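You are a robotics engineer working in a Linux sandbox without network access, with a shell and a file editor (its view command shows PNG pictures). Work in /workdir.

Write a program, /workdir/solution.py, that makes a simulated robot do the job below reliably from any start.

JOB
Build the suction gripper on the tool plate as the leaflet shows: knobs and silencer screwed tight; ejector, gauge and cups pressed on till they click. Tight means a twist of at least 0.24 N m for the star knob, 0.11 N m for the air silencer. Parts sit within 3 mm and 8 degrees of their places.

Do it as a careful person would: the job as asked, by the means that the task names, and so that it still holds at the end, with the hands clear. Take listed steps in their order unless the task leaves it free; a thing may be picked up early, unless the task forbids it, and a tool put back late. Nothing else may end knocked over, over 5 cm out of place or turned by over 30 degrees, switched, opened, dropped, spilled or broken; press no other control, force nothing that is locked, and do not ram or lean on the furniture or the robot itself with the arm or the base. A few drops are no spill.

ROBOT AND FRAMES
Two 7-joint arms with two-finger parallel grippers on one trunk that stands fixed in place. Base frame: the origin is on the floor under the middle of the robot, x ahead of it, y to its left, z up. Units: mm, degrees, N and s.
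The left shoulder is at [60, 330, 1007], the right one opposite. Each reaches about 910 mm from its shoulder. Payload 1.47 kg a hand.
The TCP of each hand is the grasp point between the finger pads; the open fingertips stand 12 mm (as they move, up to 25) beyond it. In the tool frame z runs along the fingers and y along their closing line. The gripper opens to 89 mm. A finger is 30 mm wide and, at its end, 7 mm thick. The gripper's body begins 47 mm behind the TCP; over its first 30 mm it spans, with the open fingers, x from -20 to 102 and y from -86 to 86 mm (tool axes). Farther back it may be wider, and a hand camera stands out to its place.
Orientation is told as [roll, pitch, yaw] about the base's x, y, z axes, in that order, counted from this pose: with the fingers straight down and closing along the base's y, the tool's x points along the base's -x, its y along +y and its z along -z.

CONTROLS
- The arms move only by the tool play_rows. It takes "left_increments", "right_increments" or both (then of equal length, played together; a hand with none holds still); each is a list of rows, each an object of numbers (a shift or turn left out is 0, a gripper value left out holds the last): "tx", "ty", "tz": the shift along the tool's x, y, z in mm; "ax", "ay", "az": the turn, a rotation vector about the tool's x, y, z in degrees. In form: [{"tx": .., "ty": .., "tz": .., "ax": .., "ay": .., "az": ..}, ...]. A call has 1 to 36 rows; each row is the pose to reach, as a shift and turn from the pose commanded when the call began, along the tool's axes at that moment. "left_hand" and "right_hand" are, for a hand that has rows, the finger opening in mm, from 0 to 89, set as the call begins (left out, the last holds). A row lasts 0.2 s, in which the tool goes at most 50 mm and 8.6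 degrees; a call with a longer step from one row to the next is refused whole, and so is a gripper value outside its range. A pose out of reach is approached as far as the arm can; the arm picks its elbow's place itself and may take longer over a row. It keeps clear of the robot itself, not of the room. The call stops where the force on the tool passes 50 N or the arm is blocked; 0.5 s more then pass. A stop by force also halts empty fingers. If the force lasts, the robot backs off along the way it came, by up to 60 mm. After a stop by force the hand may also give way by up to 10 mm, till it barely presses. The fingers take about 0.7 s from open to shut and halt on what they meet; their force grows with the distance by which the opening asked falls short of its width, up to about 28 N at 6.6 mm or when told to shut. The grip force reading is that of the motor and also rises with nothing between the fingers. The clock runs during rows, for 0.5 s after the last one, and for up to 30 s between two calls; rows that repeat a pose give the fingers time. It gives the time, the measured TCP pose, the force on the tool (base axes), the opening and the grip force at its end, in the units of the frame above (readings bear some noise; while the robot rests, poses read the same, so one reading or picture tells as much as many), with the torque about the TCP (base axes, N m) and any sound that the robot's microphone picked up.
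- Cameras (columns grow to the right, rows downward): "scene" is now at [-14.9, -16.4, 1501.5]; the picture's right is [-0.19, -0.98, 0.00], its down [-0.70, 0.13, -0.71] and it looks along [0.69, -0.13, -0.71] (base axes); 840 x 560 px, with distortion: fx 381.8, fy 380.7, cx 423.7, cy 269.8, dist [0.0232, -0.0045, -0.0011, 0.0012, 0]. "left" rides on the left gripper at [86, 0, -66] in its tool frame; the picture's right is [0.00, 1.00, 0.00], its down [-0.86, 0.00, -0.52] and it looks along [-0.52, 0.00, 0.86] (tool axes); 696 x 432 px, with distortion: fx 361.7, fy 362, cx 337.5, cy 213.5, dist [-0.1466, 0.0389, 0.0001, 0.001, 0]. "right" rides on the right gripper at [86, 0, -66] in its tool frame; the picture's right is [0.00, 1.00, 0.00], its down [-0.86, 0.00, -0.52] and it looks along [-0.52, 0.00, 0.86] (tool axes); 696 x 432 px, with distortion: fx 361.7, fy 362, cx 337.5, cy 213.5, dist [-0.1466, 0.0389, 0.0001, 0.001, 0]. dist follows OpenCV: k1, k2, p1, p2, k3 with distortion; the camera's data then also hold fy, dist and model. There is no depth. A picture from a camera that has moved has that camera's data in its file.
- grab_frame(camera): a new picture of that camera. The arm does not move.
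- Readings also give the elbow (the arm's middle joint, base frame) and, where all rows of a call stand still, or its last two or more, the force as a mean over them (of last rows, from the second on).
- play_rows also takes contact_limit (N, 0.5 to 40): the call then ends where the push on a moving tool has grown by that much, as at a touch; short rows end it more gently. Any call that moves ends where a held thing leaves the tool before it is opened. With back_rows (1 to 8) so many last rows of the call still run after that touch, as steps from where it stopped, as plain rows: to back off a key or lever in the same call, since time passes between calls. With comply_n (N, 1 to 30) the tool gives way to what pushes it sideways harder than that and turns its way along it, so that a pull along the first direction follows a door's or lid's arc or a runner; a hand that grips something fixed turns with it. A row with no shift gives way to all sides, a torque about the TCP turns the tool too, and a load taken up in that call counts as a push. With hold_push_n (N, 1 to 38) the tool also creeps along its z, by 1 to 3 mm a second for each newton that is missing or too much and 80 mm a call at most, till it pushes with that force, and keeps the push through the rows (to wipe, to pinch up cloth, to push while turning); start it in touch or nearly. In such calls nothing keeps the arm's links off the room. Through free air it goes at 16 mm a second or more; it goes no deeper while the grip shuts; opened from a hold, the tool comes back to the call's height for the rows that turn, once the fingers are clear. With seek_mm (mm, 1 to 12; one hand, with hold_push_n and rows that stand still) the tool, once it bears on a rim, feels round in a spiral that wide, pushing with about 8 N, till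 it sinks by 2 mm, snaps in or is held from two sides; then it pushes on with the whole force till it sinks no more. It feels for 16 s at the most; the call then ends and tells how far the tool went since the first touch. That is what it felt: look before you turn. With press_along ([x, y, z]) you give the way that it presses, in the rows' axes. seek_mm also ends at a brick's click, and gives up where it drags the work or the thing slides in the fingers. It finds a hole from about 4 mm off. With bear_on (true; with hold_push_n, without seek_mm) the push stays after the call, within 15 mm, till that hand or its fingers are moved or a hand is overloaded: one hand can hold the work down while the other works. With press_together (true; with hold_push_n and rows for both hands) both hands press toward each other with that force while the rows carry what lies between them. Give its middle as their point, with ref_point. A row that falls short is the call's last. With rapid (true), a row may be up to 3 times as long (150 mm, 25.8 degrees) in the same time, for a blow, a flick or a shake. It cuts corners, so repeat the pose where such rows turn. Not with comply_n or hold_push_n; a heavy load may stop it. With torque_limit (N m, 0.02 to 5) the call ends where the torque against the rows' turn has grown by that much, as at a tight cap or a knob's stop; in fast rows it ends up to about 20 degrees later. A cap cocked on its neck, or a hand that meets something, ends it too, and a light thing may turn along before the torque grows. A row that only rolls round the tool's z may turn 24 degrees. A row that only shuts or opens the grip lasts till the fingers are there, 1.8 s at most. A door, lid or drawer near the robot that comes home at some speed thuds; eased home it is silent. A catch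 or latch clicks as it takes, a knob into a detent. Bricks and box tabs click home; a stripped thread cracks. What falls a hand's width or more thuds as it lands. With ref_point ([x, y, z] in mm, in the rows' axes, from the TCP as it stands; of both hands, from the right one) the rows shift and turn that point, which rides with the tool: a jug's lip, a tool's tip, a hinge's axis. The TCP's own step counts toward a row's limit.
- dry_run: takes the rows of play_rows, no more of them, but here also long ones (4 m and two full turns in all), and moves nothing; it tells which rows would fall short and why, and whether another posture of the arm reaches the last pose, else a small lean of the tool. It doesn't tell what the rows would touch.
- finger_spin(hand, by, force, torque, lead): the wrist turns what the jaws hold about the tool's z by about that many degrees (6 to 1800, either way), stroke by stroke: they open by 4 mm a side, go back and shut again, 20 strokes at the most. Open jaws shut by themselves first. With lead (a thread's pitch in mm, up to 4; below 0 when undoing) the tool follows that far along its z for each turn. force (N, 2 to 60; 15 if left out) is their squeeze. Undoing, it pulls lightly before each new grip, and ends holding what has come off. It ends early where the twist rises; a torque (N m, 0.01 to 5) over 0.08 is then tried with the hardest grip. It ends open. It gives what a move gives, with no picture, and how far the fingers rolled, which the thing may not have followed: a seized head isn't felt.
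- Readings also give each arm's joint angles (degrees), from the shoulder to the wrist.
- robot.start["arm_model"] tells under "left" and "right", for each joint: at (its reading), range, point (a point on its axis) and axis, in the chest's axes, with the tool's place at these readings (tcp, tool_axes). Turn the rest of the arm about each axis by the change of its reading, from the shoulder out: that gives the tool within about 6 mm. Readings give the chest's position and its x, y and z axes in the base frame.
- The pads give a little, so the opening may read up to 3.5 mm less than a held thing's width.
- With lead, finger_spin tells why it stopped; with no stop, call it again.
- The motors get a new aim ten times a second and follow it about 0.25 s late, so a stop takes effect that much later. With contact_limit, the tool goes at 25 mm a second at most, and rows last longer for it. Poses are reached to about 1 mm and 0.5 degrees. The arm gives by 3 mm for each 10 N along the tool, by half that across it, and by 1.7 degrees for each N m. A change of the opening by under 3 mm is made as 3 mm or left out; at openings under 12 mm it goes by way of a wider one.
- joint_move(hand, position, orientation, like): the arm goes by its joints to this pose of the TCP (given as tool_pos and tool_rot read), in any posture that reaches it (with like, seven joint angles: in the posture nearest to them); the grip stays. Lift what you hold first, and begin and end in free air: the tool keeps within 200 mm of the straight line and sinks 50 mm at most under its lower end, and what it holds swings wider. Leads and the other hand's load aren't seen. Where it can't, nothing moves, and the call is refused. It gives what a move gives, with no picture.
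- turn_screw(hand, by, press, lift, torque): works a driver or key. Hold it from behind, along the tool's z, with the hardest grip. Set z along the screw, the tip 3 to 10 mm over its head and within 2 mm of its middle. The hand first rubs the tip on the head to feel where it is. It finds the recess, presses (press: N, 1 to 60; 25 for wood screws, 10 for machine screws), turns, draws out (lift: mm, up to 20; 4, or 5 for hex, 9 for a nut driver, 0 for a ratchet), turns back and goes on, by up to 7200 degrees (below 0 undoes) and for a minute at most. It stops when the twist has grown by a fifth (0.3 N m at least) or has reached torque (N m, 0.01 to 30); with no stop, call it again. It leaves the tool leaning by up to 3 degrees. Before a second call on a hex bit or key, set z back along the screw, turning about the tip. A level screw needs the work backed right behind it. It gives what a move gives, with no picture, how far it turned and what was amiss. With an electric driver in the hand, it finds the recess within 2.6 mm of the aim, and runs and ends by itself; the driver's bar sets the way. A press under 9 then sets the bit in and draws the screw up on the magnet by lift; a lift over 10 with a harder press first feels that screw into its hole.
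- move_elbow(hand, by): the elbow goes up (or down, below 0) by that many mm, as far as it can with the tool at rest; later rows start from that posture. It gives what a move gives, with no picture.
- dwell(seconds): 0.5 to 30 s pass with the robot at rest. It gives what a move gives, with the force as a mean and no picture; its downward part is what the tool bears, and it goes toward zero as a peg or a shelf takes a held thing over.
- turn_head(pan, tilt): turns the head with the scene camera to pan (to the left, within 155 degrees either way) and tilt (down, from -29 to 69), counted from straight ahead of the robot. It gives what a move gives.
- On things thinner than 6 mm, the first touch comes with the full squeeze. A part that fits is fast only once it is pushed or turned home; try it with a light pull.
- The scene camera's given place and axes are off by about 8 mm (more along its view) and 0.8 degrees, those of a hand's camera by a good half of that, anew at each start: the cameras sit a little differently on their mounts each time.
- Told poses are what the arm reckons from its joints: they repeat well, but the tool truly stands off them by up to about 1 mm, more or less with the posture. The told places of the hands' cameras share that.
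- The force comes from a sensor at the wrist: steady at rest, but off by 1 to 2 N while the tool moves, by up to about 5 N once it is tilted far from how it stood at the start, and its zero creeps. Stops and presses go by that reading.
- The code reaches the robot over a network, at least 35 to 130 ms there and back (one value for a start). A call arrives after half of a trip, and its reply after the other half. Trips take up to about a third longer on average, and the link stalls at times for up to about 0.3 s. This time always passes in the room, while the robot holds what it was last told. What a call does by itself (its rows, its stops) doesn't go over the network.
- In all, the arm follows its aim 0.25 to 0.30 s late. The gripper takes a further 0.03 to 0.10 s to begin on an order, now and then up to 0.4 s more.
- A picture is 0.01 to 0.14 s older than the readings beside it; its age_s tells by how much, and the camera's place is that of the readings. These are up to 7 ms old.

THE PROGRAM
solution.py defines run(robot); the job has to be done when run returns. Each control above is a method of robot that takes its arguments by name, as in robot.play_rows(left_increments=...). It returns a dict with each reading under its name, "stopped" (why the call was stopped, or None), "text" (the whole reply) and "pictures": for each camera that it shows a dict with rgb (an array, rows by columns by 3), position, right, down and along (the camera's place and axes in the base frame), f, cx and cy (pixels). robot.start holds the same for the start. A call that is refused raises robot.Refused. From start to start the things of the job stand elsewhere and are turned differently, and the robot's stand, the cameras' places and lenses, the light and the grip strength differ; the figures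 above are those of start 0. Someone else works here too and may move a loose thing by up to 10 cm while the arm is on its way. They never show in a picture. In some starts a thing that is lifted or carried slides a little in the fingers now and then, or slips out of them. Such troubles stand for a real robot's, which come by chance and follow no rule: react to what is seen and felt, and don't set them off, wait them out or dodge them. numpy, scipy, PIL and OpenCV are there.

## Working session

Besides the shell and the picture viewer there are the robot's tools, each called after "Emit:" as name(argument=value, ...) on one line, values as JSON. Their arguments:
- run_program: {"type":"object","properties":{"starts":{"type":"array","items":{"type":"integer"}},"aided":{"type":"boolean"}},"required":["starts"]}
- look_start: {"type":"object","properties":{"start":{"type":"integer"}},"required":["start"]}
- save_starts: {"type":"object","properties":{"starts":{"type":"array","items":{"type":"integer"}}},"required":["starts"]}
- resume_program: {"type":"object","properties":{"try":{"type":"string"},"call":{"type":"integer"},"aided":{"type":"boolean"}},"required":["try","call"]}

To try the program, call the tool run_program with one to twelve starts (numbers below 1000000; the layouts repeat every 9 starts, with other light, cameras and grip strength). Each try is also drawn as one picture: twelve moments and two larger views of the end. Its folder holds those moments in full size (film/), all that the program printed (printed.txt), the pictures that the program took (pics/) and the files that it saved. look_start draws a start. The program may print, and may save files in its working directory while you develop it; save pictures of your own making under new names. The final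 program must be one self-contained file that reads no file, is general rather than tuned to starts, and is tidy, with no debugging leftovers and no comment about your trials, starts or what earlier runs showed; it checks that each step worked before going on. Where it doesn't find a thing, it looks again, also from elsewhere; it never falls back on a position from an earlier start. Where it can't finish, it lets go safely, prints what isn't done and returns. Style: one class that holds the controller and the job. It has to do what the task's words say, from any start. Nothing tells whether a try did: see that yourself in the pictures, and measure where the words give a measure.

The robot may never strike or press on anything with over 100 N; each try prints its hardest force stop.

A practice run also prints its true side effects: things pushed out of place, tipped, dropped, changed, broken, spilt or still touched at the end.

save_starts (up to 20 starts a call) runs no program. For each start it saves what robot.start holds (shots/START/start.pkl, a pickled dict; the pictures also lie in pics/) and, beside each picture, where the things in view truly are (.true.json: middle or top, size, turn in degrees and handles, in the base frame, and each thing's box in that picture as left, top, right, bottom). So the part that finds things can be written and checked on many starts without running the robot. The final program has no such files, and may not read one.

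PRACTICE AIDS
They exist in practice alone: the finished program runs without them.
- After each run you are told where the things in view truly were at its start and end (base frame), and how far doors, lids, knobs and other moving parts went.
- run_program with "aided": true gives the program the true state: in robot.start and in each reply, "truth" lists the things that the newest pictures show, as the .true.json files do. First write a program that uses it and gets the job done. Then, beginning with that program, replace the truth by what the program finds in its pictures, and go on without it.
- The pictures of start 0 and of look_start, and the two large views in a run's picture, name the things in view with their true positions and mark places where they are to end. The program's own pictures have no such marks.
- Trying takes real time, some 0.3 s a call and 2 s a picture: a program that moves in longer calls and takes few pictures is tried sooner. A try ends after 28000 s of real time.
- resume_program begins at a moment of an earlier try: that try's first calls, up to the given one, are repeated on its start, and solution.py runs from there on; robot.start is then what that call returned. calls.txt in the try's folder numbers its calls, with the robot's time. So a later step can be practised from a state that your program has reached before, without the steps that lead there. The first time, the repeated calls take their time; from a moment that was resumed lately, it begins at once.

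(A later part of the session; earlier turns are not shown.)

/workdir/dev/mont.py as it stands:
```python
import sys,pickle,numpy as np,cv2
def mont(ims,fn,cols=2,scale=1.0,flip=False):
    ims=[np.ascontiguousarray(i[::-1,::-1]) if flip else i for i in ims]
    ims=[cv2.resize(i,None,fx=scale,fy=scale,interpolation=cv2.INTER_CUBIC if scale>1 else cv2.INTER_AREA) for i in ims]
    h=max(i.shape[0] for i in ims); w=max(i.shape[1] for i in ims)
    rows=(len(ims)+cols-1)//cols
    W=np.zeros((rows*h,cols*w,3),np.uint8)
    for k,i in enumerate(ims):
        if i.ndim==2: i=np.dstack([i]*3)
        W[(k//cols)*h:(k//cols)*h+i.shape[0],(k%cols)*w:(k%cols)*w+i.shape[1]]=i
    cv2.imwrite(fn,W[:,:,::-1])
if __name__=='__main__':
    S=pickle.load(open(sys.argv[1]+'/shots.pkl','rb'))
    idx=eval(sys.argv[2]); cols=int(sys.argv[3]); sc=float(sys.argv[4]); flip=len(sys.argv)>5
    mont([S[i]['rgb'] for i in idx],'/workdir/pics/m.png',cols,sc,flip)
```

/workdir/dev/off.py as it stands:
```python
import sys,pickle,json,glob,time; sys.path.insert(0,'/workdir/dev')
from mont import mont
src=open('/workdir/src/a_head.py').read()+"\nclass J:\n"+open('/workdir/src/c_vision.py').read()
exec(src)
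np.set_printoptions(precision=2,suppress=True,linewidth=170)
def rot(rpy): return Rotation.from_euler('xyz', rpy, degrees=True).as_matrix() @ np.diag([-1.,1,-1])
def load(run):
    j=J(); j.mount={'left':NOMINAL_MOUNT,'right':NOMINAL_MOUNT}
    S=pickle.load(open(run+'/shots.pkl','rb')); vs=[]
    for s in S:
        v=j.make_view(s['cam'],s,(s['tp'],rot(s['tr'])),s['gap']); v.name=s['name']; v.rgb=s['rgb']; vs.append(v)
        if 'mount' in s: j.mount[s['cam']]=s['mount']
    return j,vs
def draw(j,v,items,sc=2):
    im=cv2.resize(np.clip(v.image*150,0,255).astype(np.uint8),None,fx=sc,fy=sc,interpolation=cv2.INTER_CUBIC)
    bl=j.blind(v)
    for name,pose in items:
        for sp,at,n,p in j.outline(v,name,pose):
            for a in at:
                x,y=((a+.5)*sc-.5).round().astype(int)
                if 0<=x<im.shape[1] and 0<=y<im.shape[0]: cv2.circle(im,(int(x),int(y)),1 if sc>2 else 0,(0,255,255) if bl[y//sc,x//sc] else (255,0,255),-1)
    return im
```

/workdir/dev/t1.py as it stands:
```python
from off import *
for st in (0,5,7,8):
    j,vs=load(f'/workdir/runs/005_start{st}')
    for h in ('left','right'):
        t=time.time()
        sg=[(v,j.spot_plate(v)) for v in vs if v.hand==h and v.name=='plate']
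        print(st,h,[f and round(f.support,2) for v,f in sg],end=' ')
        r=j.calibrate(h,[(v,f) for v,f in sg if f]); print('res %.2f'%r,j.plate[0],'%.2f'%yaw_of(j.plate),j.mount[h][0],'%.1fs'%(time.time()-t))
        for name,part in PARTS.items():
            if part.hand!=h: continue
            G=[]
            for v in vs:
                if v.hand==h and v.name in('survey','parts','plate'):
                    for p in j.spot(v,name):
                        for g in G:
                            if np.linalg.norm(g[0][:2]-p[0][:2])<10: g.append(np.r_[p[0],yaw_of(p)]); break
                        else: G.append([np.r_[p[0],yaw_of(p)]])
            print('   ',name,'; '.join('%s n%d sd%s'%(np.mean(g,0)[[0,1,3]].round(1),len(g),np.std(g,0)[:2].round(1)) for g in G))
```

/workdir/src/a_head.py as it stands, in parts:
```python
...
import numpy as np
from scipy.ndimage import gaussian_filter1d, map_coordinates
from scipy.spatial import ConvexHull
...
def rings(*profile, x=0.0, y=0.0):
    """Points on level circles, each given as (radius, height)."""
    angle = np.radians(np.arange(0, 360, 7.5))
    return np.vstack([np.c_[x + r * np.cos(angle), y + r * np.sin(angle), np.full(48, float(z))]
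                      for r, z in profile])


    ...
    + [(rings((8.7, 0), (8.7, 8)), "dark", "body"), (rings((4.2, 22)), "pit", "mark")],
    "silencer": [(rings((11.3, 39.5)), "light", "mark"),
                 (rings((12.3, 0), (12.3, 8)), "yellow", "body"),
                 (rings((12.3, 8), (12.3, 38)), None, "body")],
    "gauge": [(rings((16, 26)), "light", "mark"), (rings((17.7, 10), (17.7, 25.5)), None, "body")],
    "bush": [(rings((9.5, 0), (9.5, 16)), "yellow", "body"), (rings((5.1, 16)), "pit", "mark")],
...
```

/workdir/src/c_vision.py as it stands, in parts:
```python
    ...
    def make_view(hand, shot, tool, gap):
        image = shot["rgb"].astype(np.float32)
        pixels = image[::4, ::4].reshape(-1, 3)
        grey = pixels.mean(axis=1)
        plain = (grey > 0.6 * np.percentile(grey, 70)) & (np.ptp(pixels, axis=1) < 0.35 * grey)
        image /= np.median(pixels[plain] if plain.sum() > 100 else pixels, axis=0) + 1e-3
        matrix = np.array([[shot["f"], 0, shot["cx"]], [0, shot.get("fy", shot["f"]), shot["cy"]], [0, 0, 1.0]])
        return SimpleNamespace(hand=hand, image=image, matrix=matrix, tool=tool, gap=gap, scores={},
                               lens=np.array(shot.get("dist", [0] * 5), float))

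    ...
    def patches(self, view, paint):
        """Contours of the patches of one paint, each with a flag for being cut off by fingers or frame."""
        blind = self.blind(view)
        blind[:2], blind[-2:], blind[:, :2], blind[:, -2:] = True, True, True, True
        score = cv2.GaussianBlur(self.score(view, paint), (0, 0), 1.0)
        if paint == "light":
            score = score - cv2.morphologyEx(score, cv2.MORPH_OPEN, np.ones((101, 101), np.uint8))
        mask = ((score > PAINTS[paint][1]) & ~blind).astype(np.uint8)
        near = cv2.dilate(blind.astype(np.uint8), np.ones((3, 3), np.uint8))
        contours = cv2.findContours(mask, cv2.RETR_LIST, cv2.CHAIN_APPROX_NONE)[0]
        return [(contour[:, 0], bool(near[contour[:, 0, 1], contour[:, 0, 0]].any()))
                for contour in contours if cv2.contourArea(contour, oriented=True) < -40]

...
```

View /workdir/pics/m.png

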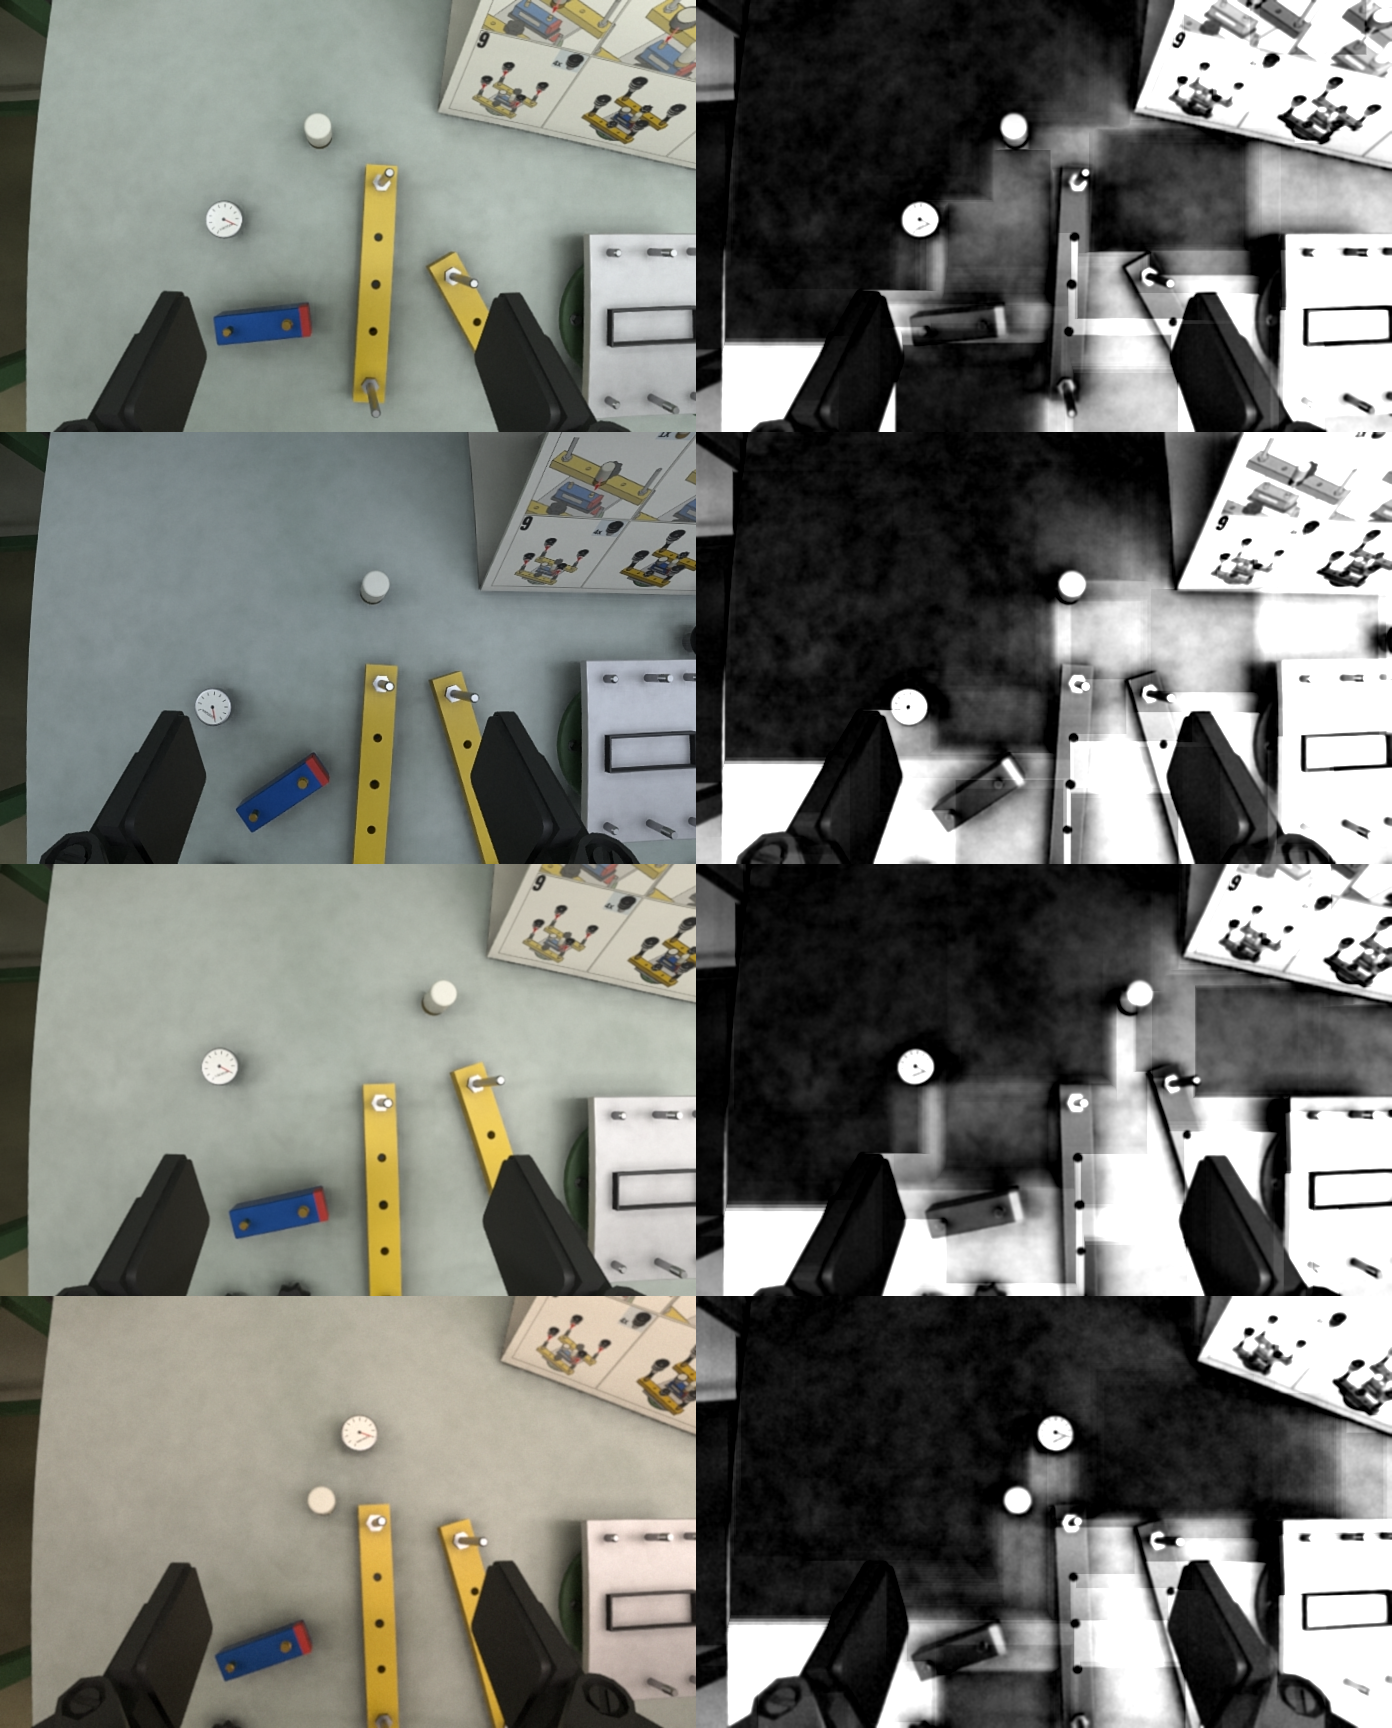

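```bash
cd /workdir && python3 - <<'E'
s=open('src/c_vision.py').read()
s=s.replace('''        matrix = np.array([[shot["f"]''','''        small = cv2.resize(image, None, fx=0.125, fy=0.125, interpolation=cv2.INTER_AREA)
        grey, level = small.mean(axis=2), 1.0
        for low, high in ((0.6, 1.35), (0.75, 1.12)):
            plain = ((np.ptp(small, axis=2) < 0.08 * grey) & (grey > low * level) & (grey < high * level)) * 1.0
            level = (gaussian_filter(grey * plain, 6) + 0.01) / (gaussian_filter(plain, 6) + 0.01)
        image /= cv2.resize(level, image.shape[1::-1])[..., None]
        matrix = np.array([[shot["f"]''')
s=s.replace('''        if paint == "light":
            score = score - cv2.morphologyEx(score, cv2.MORPH_OPEN, np.ones((101, 101), np.uint8))
''','')
open('src/c_vision.py','w').write(s)
s=open('src/a_head.py').read()
s=s.replace('import gaussian_filter1d,','import gaussian_filter, gaussian_filter1d,')
s=s.replace('(rings((16, 26)), "light", "mark")','(rings((16.8, 26)), "light", "mark")')
s=s.replace('''(rings((11.3, 39.5)), "light", "mark"),
                 (rings((12.3, 0), (12.3, 8)), "yellow", "body"),
                 (rings((12.3, 8), (12.3, 38)), None, "body")],''','''(rings((11.8, 39)), "light", "mark"), (rings((12.3, 0), (12.3, 38.5)), None, "body")],''')
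open('src/a_head.py','w').write(s)
E
cat > dev/t3.py <<'E'
from off import *
ims=[]
for st in (0,5,7,8):
    j,vs=load(f'/workdir/runs/005_start{st}')
    for v in [v for v in vs if v.hand=='left' and v.name=='survey'][-1:]+[v for v in vs if v.hand=='left' and v.name=='parts'][-1:]:
        sc=cv2.GaussianBlur(j.score(v,'light'),(0,0),1.0)
        m=np.dstack([np.clip(sc*400+100,0,255)]*3).astype(np.uint8); m[sc>0.16,2]=0
        ims+= [np.clip(v.image*150,0,255).astype(np.uint8),m]
mont(ims,'/workdir/pics/m.png',4,0.62)
E
cd dev && python3 t3.py && python3 t1.py | grep -E "left|silencer|gauge|arm" | cut -c1-200
```

```text
0 left [0.97, 1.0, 1.0, None, 1.0, 1.0, None] res 0.17 [709.68 -20.29 784.23] -0.08 [ 85.8   -0.93 -63.96] 0.3s
    arm [673.3 123.2  29.7] n5 sd[0.3 0.7]; [749.7 245.   -3. ] n6 sd[0.3 0.4]
    silencer [895.8 300.4   0. ] n5 sd[0.3 0.2]
    gauge [809.9 389.3   0. ] n6 sd[0.4 0.2]
5 left [0.95, 1.0, 1.0, None, 1.0, 1.0, 1.0] res 0.14 [710.26 -19.59 785.14] 0.03 [ 84.85  -0.15 -67.37] 0.4s
    arm [680.9 245.3  -3.8] n4 sd[0.2 0.2]; [675.1 141.2  16.7] n3 sd[0.3 0.4]
    silencer [869.1 244.7   0. ] n5 sd[0.2 0.4]
    gauge [755.4 398.5   0. ] n7 sd[0.5 0.3]
7 left [0.96, 1.0, 1.0, None, 1.0, 1.0, None] res 0.19 [709.14 -19.98 783.58] -0.13 [ 83.48  -1.75 -62.09] 0.3s
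    arm [695.6 241.3   1.9] n3 sd[0.3 0.2]; [718.2 121.9  18.1] n4 sd[0.3 0.4]
    silencer [893.2 186.1   0. ] n4 sd[0.6 0.8]
    gauge [826.3 395.9   0. ] n5 sd[0.4 0.4]
8 left [0.97, 0.99, 0.99, None, 0.99, None, 0.94] res 0.28 [710.55 -20.32 784.98] 0.02 [ 83.55  -0.05 -71.36] 0.3s
    arm [701.6 242.7   2.1] n4 sd[0.1 0.1]; [687.2 135.5  15.7] n4 sd[0.3 0.5]
    silencer [819.1 296.3   0. ] n7 sd[0.1 0.2]
    gauge [885.5 260.2   0. ] n5 sd[0.7 0.4]
```

View /workdir/pics/m.png

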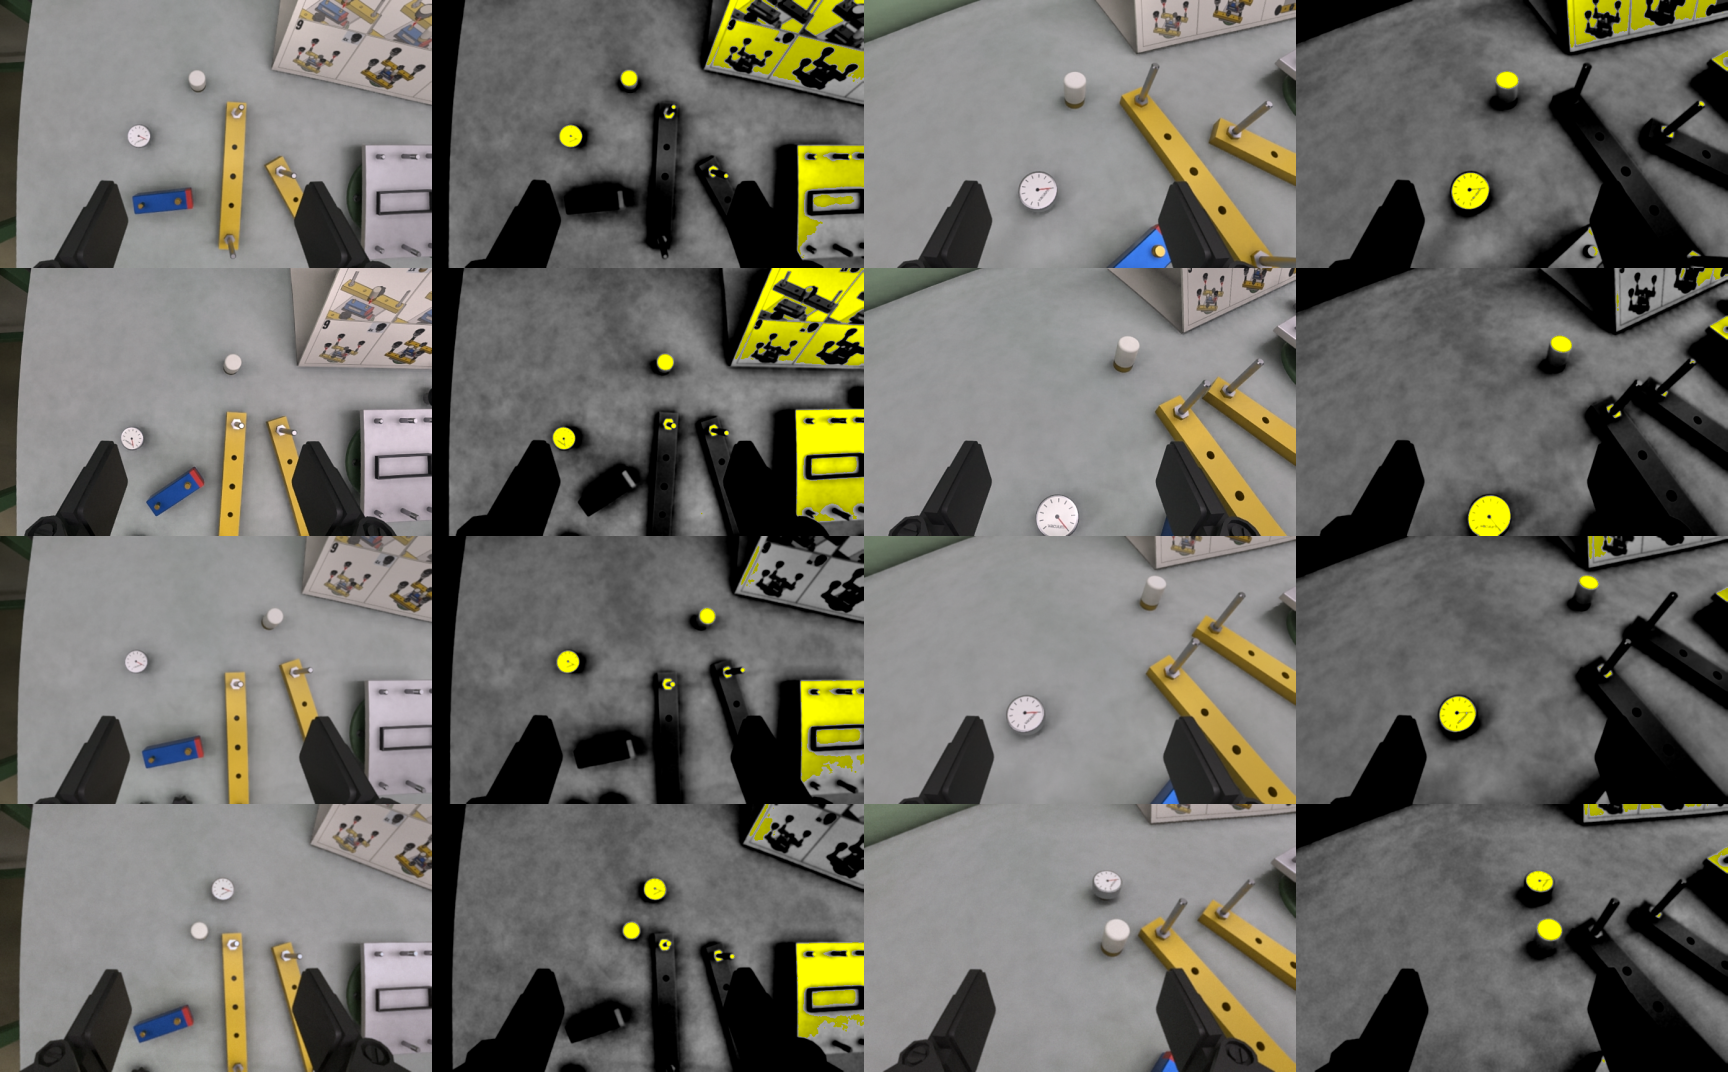

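```bash
cd /workdir && ls -la . src dev && wc -l src/* dev/*.py && cat src/a_head.py
```

```text
.:
total 72
drwxr-xr-x  8 agent agent  4096 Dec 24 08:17 .
drwxr-xr-x 22 root  root   4096 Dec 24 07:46 ..
drwxr-xr-x  2 agent agent  4096 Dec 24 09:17 dev
drwxr-xr-x  2 agent agent  4096 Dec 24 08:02 pics
drwxr-xr-x 21 agent agent  4096 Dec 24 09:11 runs
drwxr-xr-x 11 agent agent  4096 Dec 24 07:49 shots
-rw-r--r--  1 agent agent 39070 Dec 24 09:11 solution.py
drwxr-xr-x  2 agent agent  4096 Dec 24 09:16 src
drwxr-xr-x  3 agent agent  4096 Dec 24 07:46 start0

dev:
total 108
drwxr-xr-x 2 agent agent 4096 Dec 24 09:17 .
drwxr-xr-x 8 agent agent 4096 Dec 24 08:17 ..
-rw-r--r-- 1 agent agent 3574 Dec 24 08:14 ba.py
-rw-r--r-- 1 agent agent 4015 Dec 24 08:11 ba1.py
-rw-r--r-- 1 agent agent 1071 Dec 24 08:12 ba2.py
-rw-r--r-- 1 agent agent 3096 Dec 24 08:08 base.py
-rw-r--r-- 1 agent agent 2261 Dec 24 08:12 cal.pkl
-rw-r--r-- 1 agent agent 1110 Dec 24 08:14 col.py
-rw-r--r-- 1 agent agent  823 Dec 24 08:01 e1.py
-rw-r--r-- 1 agent agent 1073 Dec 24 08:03 e2.py
-rw-r--r-- 1 agent agent 1371 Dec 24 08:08 e3.py
-rw-r--r-- 1 agent agent  721 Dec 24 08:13 e4.py
-rw-r--r-- 1 agent agent  863 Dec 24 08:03 geo.py
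-rw-r--r-- 1 agent agent   72 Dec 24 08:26 mk.sh
-rw-r--r-- 1 agent agent  848 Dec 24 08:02 mont.py
-rw-r--r-- 1 agent agent 1174 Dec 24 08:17 off.py
-rw-r--r-- 1 agent agent 1004 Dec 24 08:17 t1.py
-rw-r--r-- 1 agent agent  849 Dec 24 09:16 t2.py
-rw-r--r-- 1 agent agent  468 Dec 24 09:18 t3.py
-rw-r--r-- 1 agent agent 1892 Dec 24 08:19 x1.py
-rw-r--r-- 1 agent agent 2902 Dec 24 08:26 x2.py
-rw-r--r-- 1 agent agent 1358 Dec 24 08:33 x3.py
-rw-r--r-- 1 agent agent 1409 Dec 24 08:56 x4.py
-rw-r--r-- 1 agent agent 1067 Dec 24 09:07 x5.py
-rw-r--r-- 1 agent agent 1338 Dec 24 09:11 x6.py
-rw-r--r-- 1 agent agent 6110 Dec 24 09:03 x_common.py

src:
total 44
drwxr-xr-x 2 agent agent  4096 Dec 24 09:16 .
drwxr-xr-x 8 agent agent  4096 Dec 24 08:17 ..
-rw-r--r-- 1 agent agent  7931 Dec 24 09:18 a_head.py
-rw-r--r-- 1 agent agent  4837 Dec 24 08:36 b_motion.py
-rw-r--r-- 1 agent agent 15538 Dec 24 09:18 c_vision.py
-rw-r--r-- 1 agent agent  3592 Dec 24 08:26 d_plan.py
  175 src/a_head.py
  106 src/b_motion.py
  280 src/c_vision.py
   64 src/d_plan.py
   56 dev/ba.py
   58 dev/ba1.py
   21 dev/ba2.py
   55 dev/base.py
   22 dev/col.py
   16 dev/e1.py
   20 dev/e2.py
   31 dev/e3.py
   21 dev/e4.py
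   17 dev/geo.py
   15 dev/mont.py
   22 dev/off.py
   18 dev/t1.py
   13 dev/t2.py
    9 dev/t3.py
   28 dev/x1.py
   47 dev/x2.py
   24 dev/x3.py
   21 dev/x4.py
   15 dev/x5.py
   20 dev/x6.py
   89 dev/x_common.py
 1263 total
"""Builds the suction gripper on the tool plate, step by step as its leaflet shows.

Both hands work leaning outward with their cameras on top: that gives the reach for the far
side of the plate, and the cameras then look almost straight down.  Things are found by colour
and measured by fitting the edges of a small solid model to the picture.
Units are mm, degrees, N and N m.  A pose is a pair (position, rotation matrix).
"""
import re
from types import SimpleNamespace

import cv2
import numpy as np
from scipy.ndimage import gaussian_filter, gaussian_filter1d, map_coordinates
from scipy.spatial import ConvexHull
from scipy.spatial.transform import Rotation

UP = np.array([0.0, 0.0, 1.0])


def turn(vector):
    return Rotation.from_rotvec(vector, degrees=True).as_matrix()


def turn_between(first, second):
    """Rotation vector that takes one orientation to another, in base axes."""
    return Rotation.from_matrix(second @ first.T).as_rotvec(degrees=True)


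def lean(heading, tilt):
    """Tool orientation with the fingers tilted from straight down toward a heading."""
    return turn(heading * UP) @ turn([0, -tilt, 0]) @ np.diag([1.0, -1.0, -1.0])


def upright(position, yaw=0.0):
    return np.array(position, float), turn(yaw * UP)


def chain(first, second):
    return first[0] + first[1] @ second[0], first[1] @ second[1]


def inverse(pose):
    return -pose[1].T @ pose[0], pose[1].T


def shifted(pose, shift):
    return pose[0] + shift, pose[1]


def placed(pose, points):
    return np.asarray(points, float) @ pose[1].T + pose[0]


def bearing(vector):
    return float(np.degrees(np.arctan2(vector[1], vector[0])))


def yaw_of(pose):
    return bearing(pose[1][:, 0])


def tilt_of(pose):
    return float(np.degrees(np.arccos(np.clip(pose[1][2, 2], -1, 1))))


def wrap(angle, period=360.0):
    return (angle + period / 2) % period - period / 2


def box(xs, ys, zs):
    return np.array([(x, y, z) for x in xs for y in ys for z in zs], float)


def rings(*profile, x=0.0, y=0.0):
    """Points on level circles, each given as (radius, height)."""
    angle = np.radians(np.arange(0, 360, 7.5))
    return np.vstack([np.c_[x + r * np.cos(angle), y + r * np.sin(angle), np.full(48, float(z))]
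                      for r, z in profile])


def lobe(index):
    """One of the seven lobes of the star knob."""
    angle = np.linspace(-1, 1, 9) * np.pi / 7
    radius = 16.7 + 1.55 * np.cos(7 * angle)
    angle = angle + index * 2 * np.pi / 7
    rim = np.vstack([np.c_[radius * np.cos(angle), radius * np.sin(angle)], [[0, 0]]])
    return np.vstack([np.c_[rim, np.full(10, z)] for z in (8.5, 21.5)])


def skeleton(pieces):
    """Points about 3 mm apart along all edges of some convex pieces."""
    points = []
    for piece in pieces:
        corners = piece[ConvexHull(piece, qhull_options="QJ").simplices]
        for first, second in zip(corners.reshape(-1, 3), np.roll(corners, 1, axis=1).reshape(-1, 3)):
            points.append(np.linspace(first, second, 2 + int(np.linalg.norm(second - first) / 3)))
    points = np.vstack(points)
    return points[np.unique(np.floor(points / 4), axis=0, return_index=True)[1]]


def fingertip(gap):
    """How far the fingertips stand beyond the TCP; they swing on 55 mm links."""
    return 24.3 - 55 + np.sqrt(55 ** 2 - (gap / 2 - 9) ** 2)


# The parts' dimensions, from the middle of their undersides.
PLATE_HEIGHT, FRAME_HEIGHT = 45.0, 7.0
STUD_X, STUD_TOP, PIN_Y, PIN_TOP = 70.0, 26.0, 45.0, 12.0
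ARM_TOP, ROD_X, NUT_TOP, ROD_TOP = 16.0, 98.0, 21.0, 75.0
EJECTOR_TOP, GAUGE_X, SILENCER_X = 26.0, -29.0, 25.0

# A model lists convex pieces: (points, paint, role).  The outline of a "body" shows where no
# other body covers it, a "mark" is a patch on a face, and a "screen" only hides what is behind.
MODELS = {
    "plate": [(box((-86.8, 86.8), (-65, 65), (0,)), "light", "mark"),
              (box((-17.4, 17.4), (-48.3, 48.3), (0, FRAME_HEIGHT)), "dark", "body"),
              (box((-14, 14), (-63.1, -51), (0,)), "red", "mark")]
    + [(rings((4, 0), (4, top), x=x, y=y), None, "screen") for x in (-STUD_X, STUD_X)
       for y, top in ((-PIN_Y, PIN_TOP), (0, STUD_TOP), (PIN_Y, PIN_TOP))],
    "ejector": [(box((-44, 44), (-13.5, 13.5), (0.5, EJECTOR_TOP - 0.3)), "vivid", "body"),
                (box((37, 45), (-14, 14), (8, EJECTOR_TOP)), "red", "body"),
                (box((37, 45), (-14, 14), (EJECTOR_TOP,)), "red", "mark"),
                (rings((4, 26), (4, 38), x=GAUGE_X), None, "screen"),
                (rings((5, 26), (5, 34), x=SILENCER_X), None, "screen")],
    "arm": [(box((-115, 115), (-15, 15), (0, ARM_TOP)), "yellow", "body")]
    + [(rings((r, ARM_TOP), x=x), "dark", "mark") for x, r in ((-PIN_Y, 4.2), (0, 4.5), (PIN_Y, 4.2))]
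    + [(rings(*profile, x=x), None, "screen") for x in (-ROD_X, ROD_X)
       for profile in (((9, ARM_TOP), (9, NUT_TOP)), ((4, NUT_TOP), (4, ROD_TOP)))],
    "knob": [(lobe(index), "dark", "body") for index in range(7)]
    + [(rings((8.7, 0), (8.7, 8)), "dark", "body"), (rings((4.2, 22)), "pit", "mark")],
    "silencer": [(rings((11.8, 39)), "light", "mark"), (rings((12.3, 0), (12.3, 38.5)), None, "body")],
    "gauge": [(rings((16.8, 26)), "light", "mark"), (rings((17.7, 10), (17.7, 25.5)), None, "body")],
    "bush": [(rings((9.5, 0), (9.5, 16)), "yellow", "body"), (rings((5.1, 16)), "pit", "mark")],
    "spring": [(rings((8.3, 1.5), (8.3, 24.5)), "green", "body")],
    "cup": [(rings((24, 39.5), (22, 29), (21, 20)), "dark", "body"),
            (rings((11, 0), (11, 15)), None, "body")],
}

SKELETONS = {name: skeleton([points for points, _, role in model if role != "mark"]
                            + [box((-87, 87), (-65, 65), (-12, 0)), rings((62, -45), (62, -12))] * (name == "plate"))
             for name, model in MODELS.items()}

# For each loose part: its hand, its colour, the area of its colour patch seen from above,
# its width between the pads, its height, and the height of the fingers' lowest corner on it.
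PARTS = {name: SimpleNamespace(hand=hand, paint=paint, area=area, width=width, height=height, low=low,
                               tilts=tilts, round=name not in ("ejector", "arm"))
         for name, hand, paint, area, width, height, low, tilts in (
             ("ejector", "left", "blue", 2100, 28, 26, 9.5, (40,)),
             ("arm", "left", "yellow", 6400, 30, 15, 2.5, (25,)),
             ("knob", "left", "dark", 880, 35, 22, 4.0, (35,)),
             ("silencer", "left", "light", 420, 24.5, 40, 12.0, (35, 45)),
             ("gauge", "left", "light", 800, 35, 26, 6.0, (35, 45)),
             ("bush", "right", "yellow", 280, 19, 16, 2.0, (35, 45)),
             ("spring", "right", "green", 220, 17, 26, 4.0, (35, 45)),
             ("cup", "right", "dark", 1810, 45, 40, 14.0, (35, 45)))}

# How well a pixel matches a paint, from a picture in which the bench is (1, 1, 1),
# and the score above which it belongs to a patch of that paint.
PAINTS = {
    "dark": (lambda r, g, b, grey: 1 - grey, 0.42),
    "pit": (lambda r, g, b, grey: -0.6 * np.log(grey + 0.05), None),
    "light": (lambda r, g, b, grey: grey - 1 + (r + b) / 2 - g, 0.16),
    "yellow": (lambda r, g, b, grey: (np.minimum(r, 1.25 * g) - b) / (grey + 0.3), 0.22),
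    "green": (lambda r, g, b, grey: (g - r) / (grey + 0.3), 0.17),
    "blue": (lambda r, g, b, grey: (b - r) / (grey + 0.3), 0.3),
    "red": (lambda r, g, b, grey: (r - g) / (grey + 0.3), 0.3),
    "vivid": (lambda r, g, b, grey: np.abs(b - r) / (grey + 0.3), None),
}

SHOULDER = {"left": np.array([60.0, 330.0, 1007.0]), "right": np.array([60.0, -330.0, 1007.0])}
WRIST_BACK, WRIST_OFFSET, WRIST_REACH = 247.0, 76.0, 620.0
PLAY, ROOM = 14.0, 10.0    # the fingers' extra opening round a part; the clearance worth having
SIDE = {"left": 1, "right": -1}
NOMINAL_MOUNT = (np.array([86.0, 0.0, -66.0]), turn(90 * UP) @ turn([-31.12, 0, 0]))
ROW_KEYS = ("tx", "ty", "tz", "ax", "ay", "az")
```

```bash
cd /workdir && cat src/b_motion.py && cat src/d_plan.py
```

```text
class Trouble(Exception):
    """A step did not work out."""


class GripperBuilder:
    """Controls both arms and does the job."""

    def __init__(self, robot):
        self.robot = robot
        self.state = robot.start
        self.aim = {hand: self.tool(hand) for hand in SIDE}
        self.mount = {hand: NOMINAL_MOUNT for hand in SIDE}
        self.held = {hand: None for hand in SIDE}
        self.plate = None
        self.bench = None
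        self.loose = []
        self.fitted = []
        self.clicked = False

    # ---------------------------------------------------------------- moving

    def tool(self, hand):
        angles = Rotation.from_euler("xyz", self.state[hand + "_tool_rot"], degrees=True)
        return np.array(self.state[hand + "_tool_pos"], float), angles.as_matrix() @ np.diag([-1.0, 1.0, -1.0])

    def gap(self, hand):
        return float(self.state[hand + "_finger_gap"])

    def force(self, hand):
        return np.array(self.state[hand + "_ft_force"], float)

    def torque(self, hand):
        return np.array(self.state[hand + "_wrist_torque"], float)

    @staticmethod
    def line(start, end, step=35.0, swing=7.0):
        """Poses from start to end, no more than step mm and swing degrees apart."""
        shift, rotation = end[0] - start[0], turn_between(start[1], end[1])
        count = int(np.ceil(max(np.linalg.norm(shift) / step, np.linalg.norm(rotation) / swing, 1)))
        return [(start[0] + shift * k / count, turn(rotation * k / count) @ start[1]) for k in range(1, count + 1)]

    def play(self, paths, gap=None, **options):
        """Plays a list of tool poses for each hand in paths; returns why it stopped, or None."""
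        count = max(len(path) for path in paths.values())
        paths = {hand: path + path[-1:] * (count - len(path)) for hand, path in paths.items()}
        for first in range(0, count, 36):
            order = dict(options)
            for hand, path in paths.items():
                steps = [chain(inverse(self.aim[hand]), pose) for pose in path[first:first + 36]]
                order[hand + "_increments"] = [
                    dict(zip(ROW_KEYS, np.r_[shift, turn_between(np.eye(3), rotation)].tolist()))
                    for shift, rotation in steps]
                if gap is not None:
                    order[hand + "_hand"] = float(gap)
            self.state = self.robot.play_rows(**order)
            self.clicked = self.clicked or bool(re.search("heard:.*(snap|click)", self.state["text"]))
            stopped = self.state["stopped"]
            for hand, path in paths.items():
                start, end, tool = self.aim[hand], path[first:first + 36][-1], self.tool(hand)
                way = end[0] - start[0]
                if stopped and "row's line" in stopped and np.allclose(start[1], end[1], atol=1e-3):
                    self.aim[hand] = shifted(start, way * (way @ (tool[0] - start[0])) / max(way @ way, 1e-9))
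                else:
                    self.aim[hand] = tool if stopped else end
            if stopped:
                return stopped
        return None

    def move(self, hand, *poses, gap=None, step=35.0, swing=7.0, rest=0, **options):
        """Goes through poses in straight lines and stays at the last for rest rows."""
        path = [self.aim[hand]]
        for pose in poses:
            path += self.line(path[-1], pose, step, swing)
        return self.play({hand: path[1:] + path[-1:] * rest}, gap, **options)

    def set_gap(self, hand, gap):
        self.play({hand: [self.aim[hand]] * 2}, gap)

    def settle(self, hand, pose):
        """Goes to a pose in free air and works off what error is left."""
        self.move(hand, pose, step=15, rest=1)
        if np.linalg.norm(self.tool(hand)[0] - pose[0]) > 1.5:
            self.aim[hand] = self.tool(hand)
            self.move(hand, pose, rest=1)
        for _ in range(3):
            error = pose[0] - self.tool(hand)[0]
            twist = turn_between(self.tool(hand)[1], pose[1])
            if np.linalg.norm(error) < 0.3 and np.linalg.norm(twist) < 0.3:
                break
            self.move(hand, (self.aim[hand][0] + 0.8 * error, turn(0.8 * twist) @ self.aim[hand][1]), rest=1)

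    def take_posture(self):
        """Rolls both hands so that their cameras are on top, each the way that its wrist allows."""
        paths = {}
        for hand, side in SIDE.items():
            wrist = self.state[hand + "_joint angles"][6]
            half = lean(90 * side * np.sign(wrist), 0)
            middle = (np.array([480.0, 330.0 * side, 1030.0]), half)
            paths[hand] = self.line(self.aim[hand], middle) + self.line(middle, self.rest_pose(hand))
        self.play(paths, 89)

    @staticmethod
    def rest_pose(hand):
        return np.array([560.0, 350.0 * SIDE[hand], 1010.0]), lean(0, 31)

    # ---------------------------------------------------------------- planning

    @staticmethod
    def reaches(hand, tool):
        """Whether a tool pose lies well within the arm's reach."""
        axis = tool[1][:, 2]
        back = SHOULDER[hand] - (tool[0] - WRIST_BACK * axis)
        along = back @ axis
        return np.hypot(np.linalg.norm(back - along * axis) - WRIST_OFFSET, along) < WRIST_REACH

    def obstacles(self, near, but=None):
        """Points on all known things round a place, save the one whose pose is but."""
        things = [(name, pose) for name, pose in [("plate", self.plate)] + self.fitted + self.loose
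                  if pose is not but and np.linalg.norm(pose[0][:2] - near[:2]) < 320]
        points = np.vstack([placed(pose, SKELETONS[name]) for name, pose in things] + [[near - 500 * UP]])
        return points[np.linalg.norm(points[:, :2] - near[:2], axis=1) < 200]

    def clearance(self, tool, gap, points, load=None):
        """The least distance from the hand, and from a load given as (name, pose), to some points."""
        pieces = self.finger_boxes(gap) + [box((-20, 102), (-gap / 2 - 42, gap / 2 + 42), (-77, -47)),
                                           box((-45, 105), (-60, 60), (-260, -77))]
        local = ((points - tool[0]) @ tool[1]).astype(np.float32)
        least = min(np.maximum(piece[0] - local, local - piece[-1]).max(axis=1).min() for piece in pieces)
        if load is not None and PARTS[load[0]].round:
            part, away = PARTS[load[0]], points - load[1][0]
            least = min(least, np.maximum(np.linalg.norm(away[:, :2], axis=1) - part.width / 2,
                                          np.maximum(-away[:, 2], away[:, 2] - part.height)).min())
        return float(least)

    @staticmethod
    def grip_pose(name, pose, heading, tilt):
        """The tool pose that has a standing part just ahead of the fingers' lowest corner."""
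        part = PARTS[name]
        rotation = lean(heading, tilt)
        corner = pose[0] + part.low * UP - turn(heading * UP) @ [2, 0, 0]
        return corner - rotation @ [-15, 0, fingertip(part.width)], rotation

    @staticmethod
    def outward(hand, point):
        return bearing(point - SHOULDER[hand])

    def plan_grip(self, name, pose, headings):
        """The roomiest way to take a part from the bench; None if there is none."""
        part = PARTS[name]
        points = self.obstacles(pose[0], but=pose)
        best = None
        for heading in headings:
            for tilt in part.tilts:
                tool = self.grip_pose(name, pose, heading, tilt)
                if not (self.reaches(part.hand, tool) and self.reaches(part.hand, shifted(tool, 60 * UP))):
                    continue
                for way in (UP, -tool[1][:, 2]):
                    cost = (abs(wrap(heading - self.outward(part.hand, pose[0]))) / 30
                            + abs(tilt - part.tilts[0]) / 5 + 2 * (way is not UP))
                    if best and ROOM - cost <= best.merit:
                        continue
                    room = min(self.clearance(shifted(tool, way * rise), part.width + PLAY, points,
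                                              (name, shifted(pose, way * rise)) if rise else None)
                               for rise in (0, 15, 35, 60))
                    merit = min(room, ROOM) * (1 if room > 0 else 3) - cost
                    if best is None or merit > best.merit:
                        best = SimpleNamespace(tool=tool, way=way, room=room, merit=merit, heading=heading, tilt=tilt)
        return best
```

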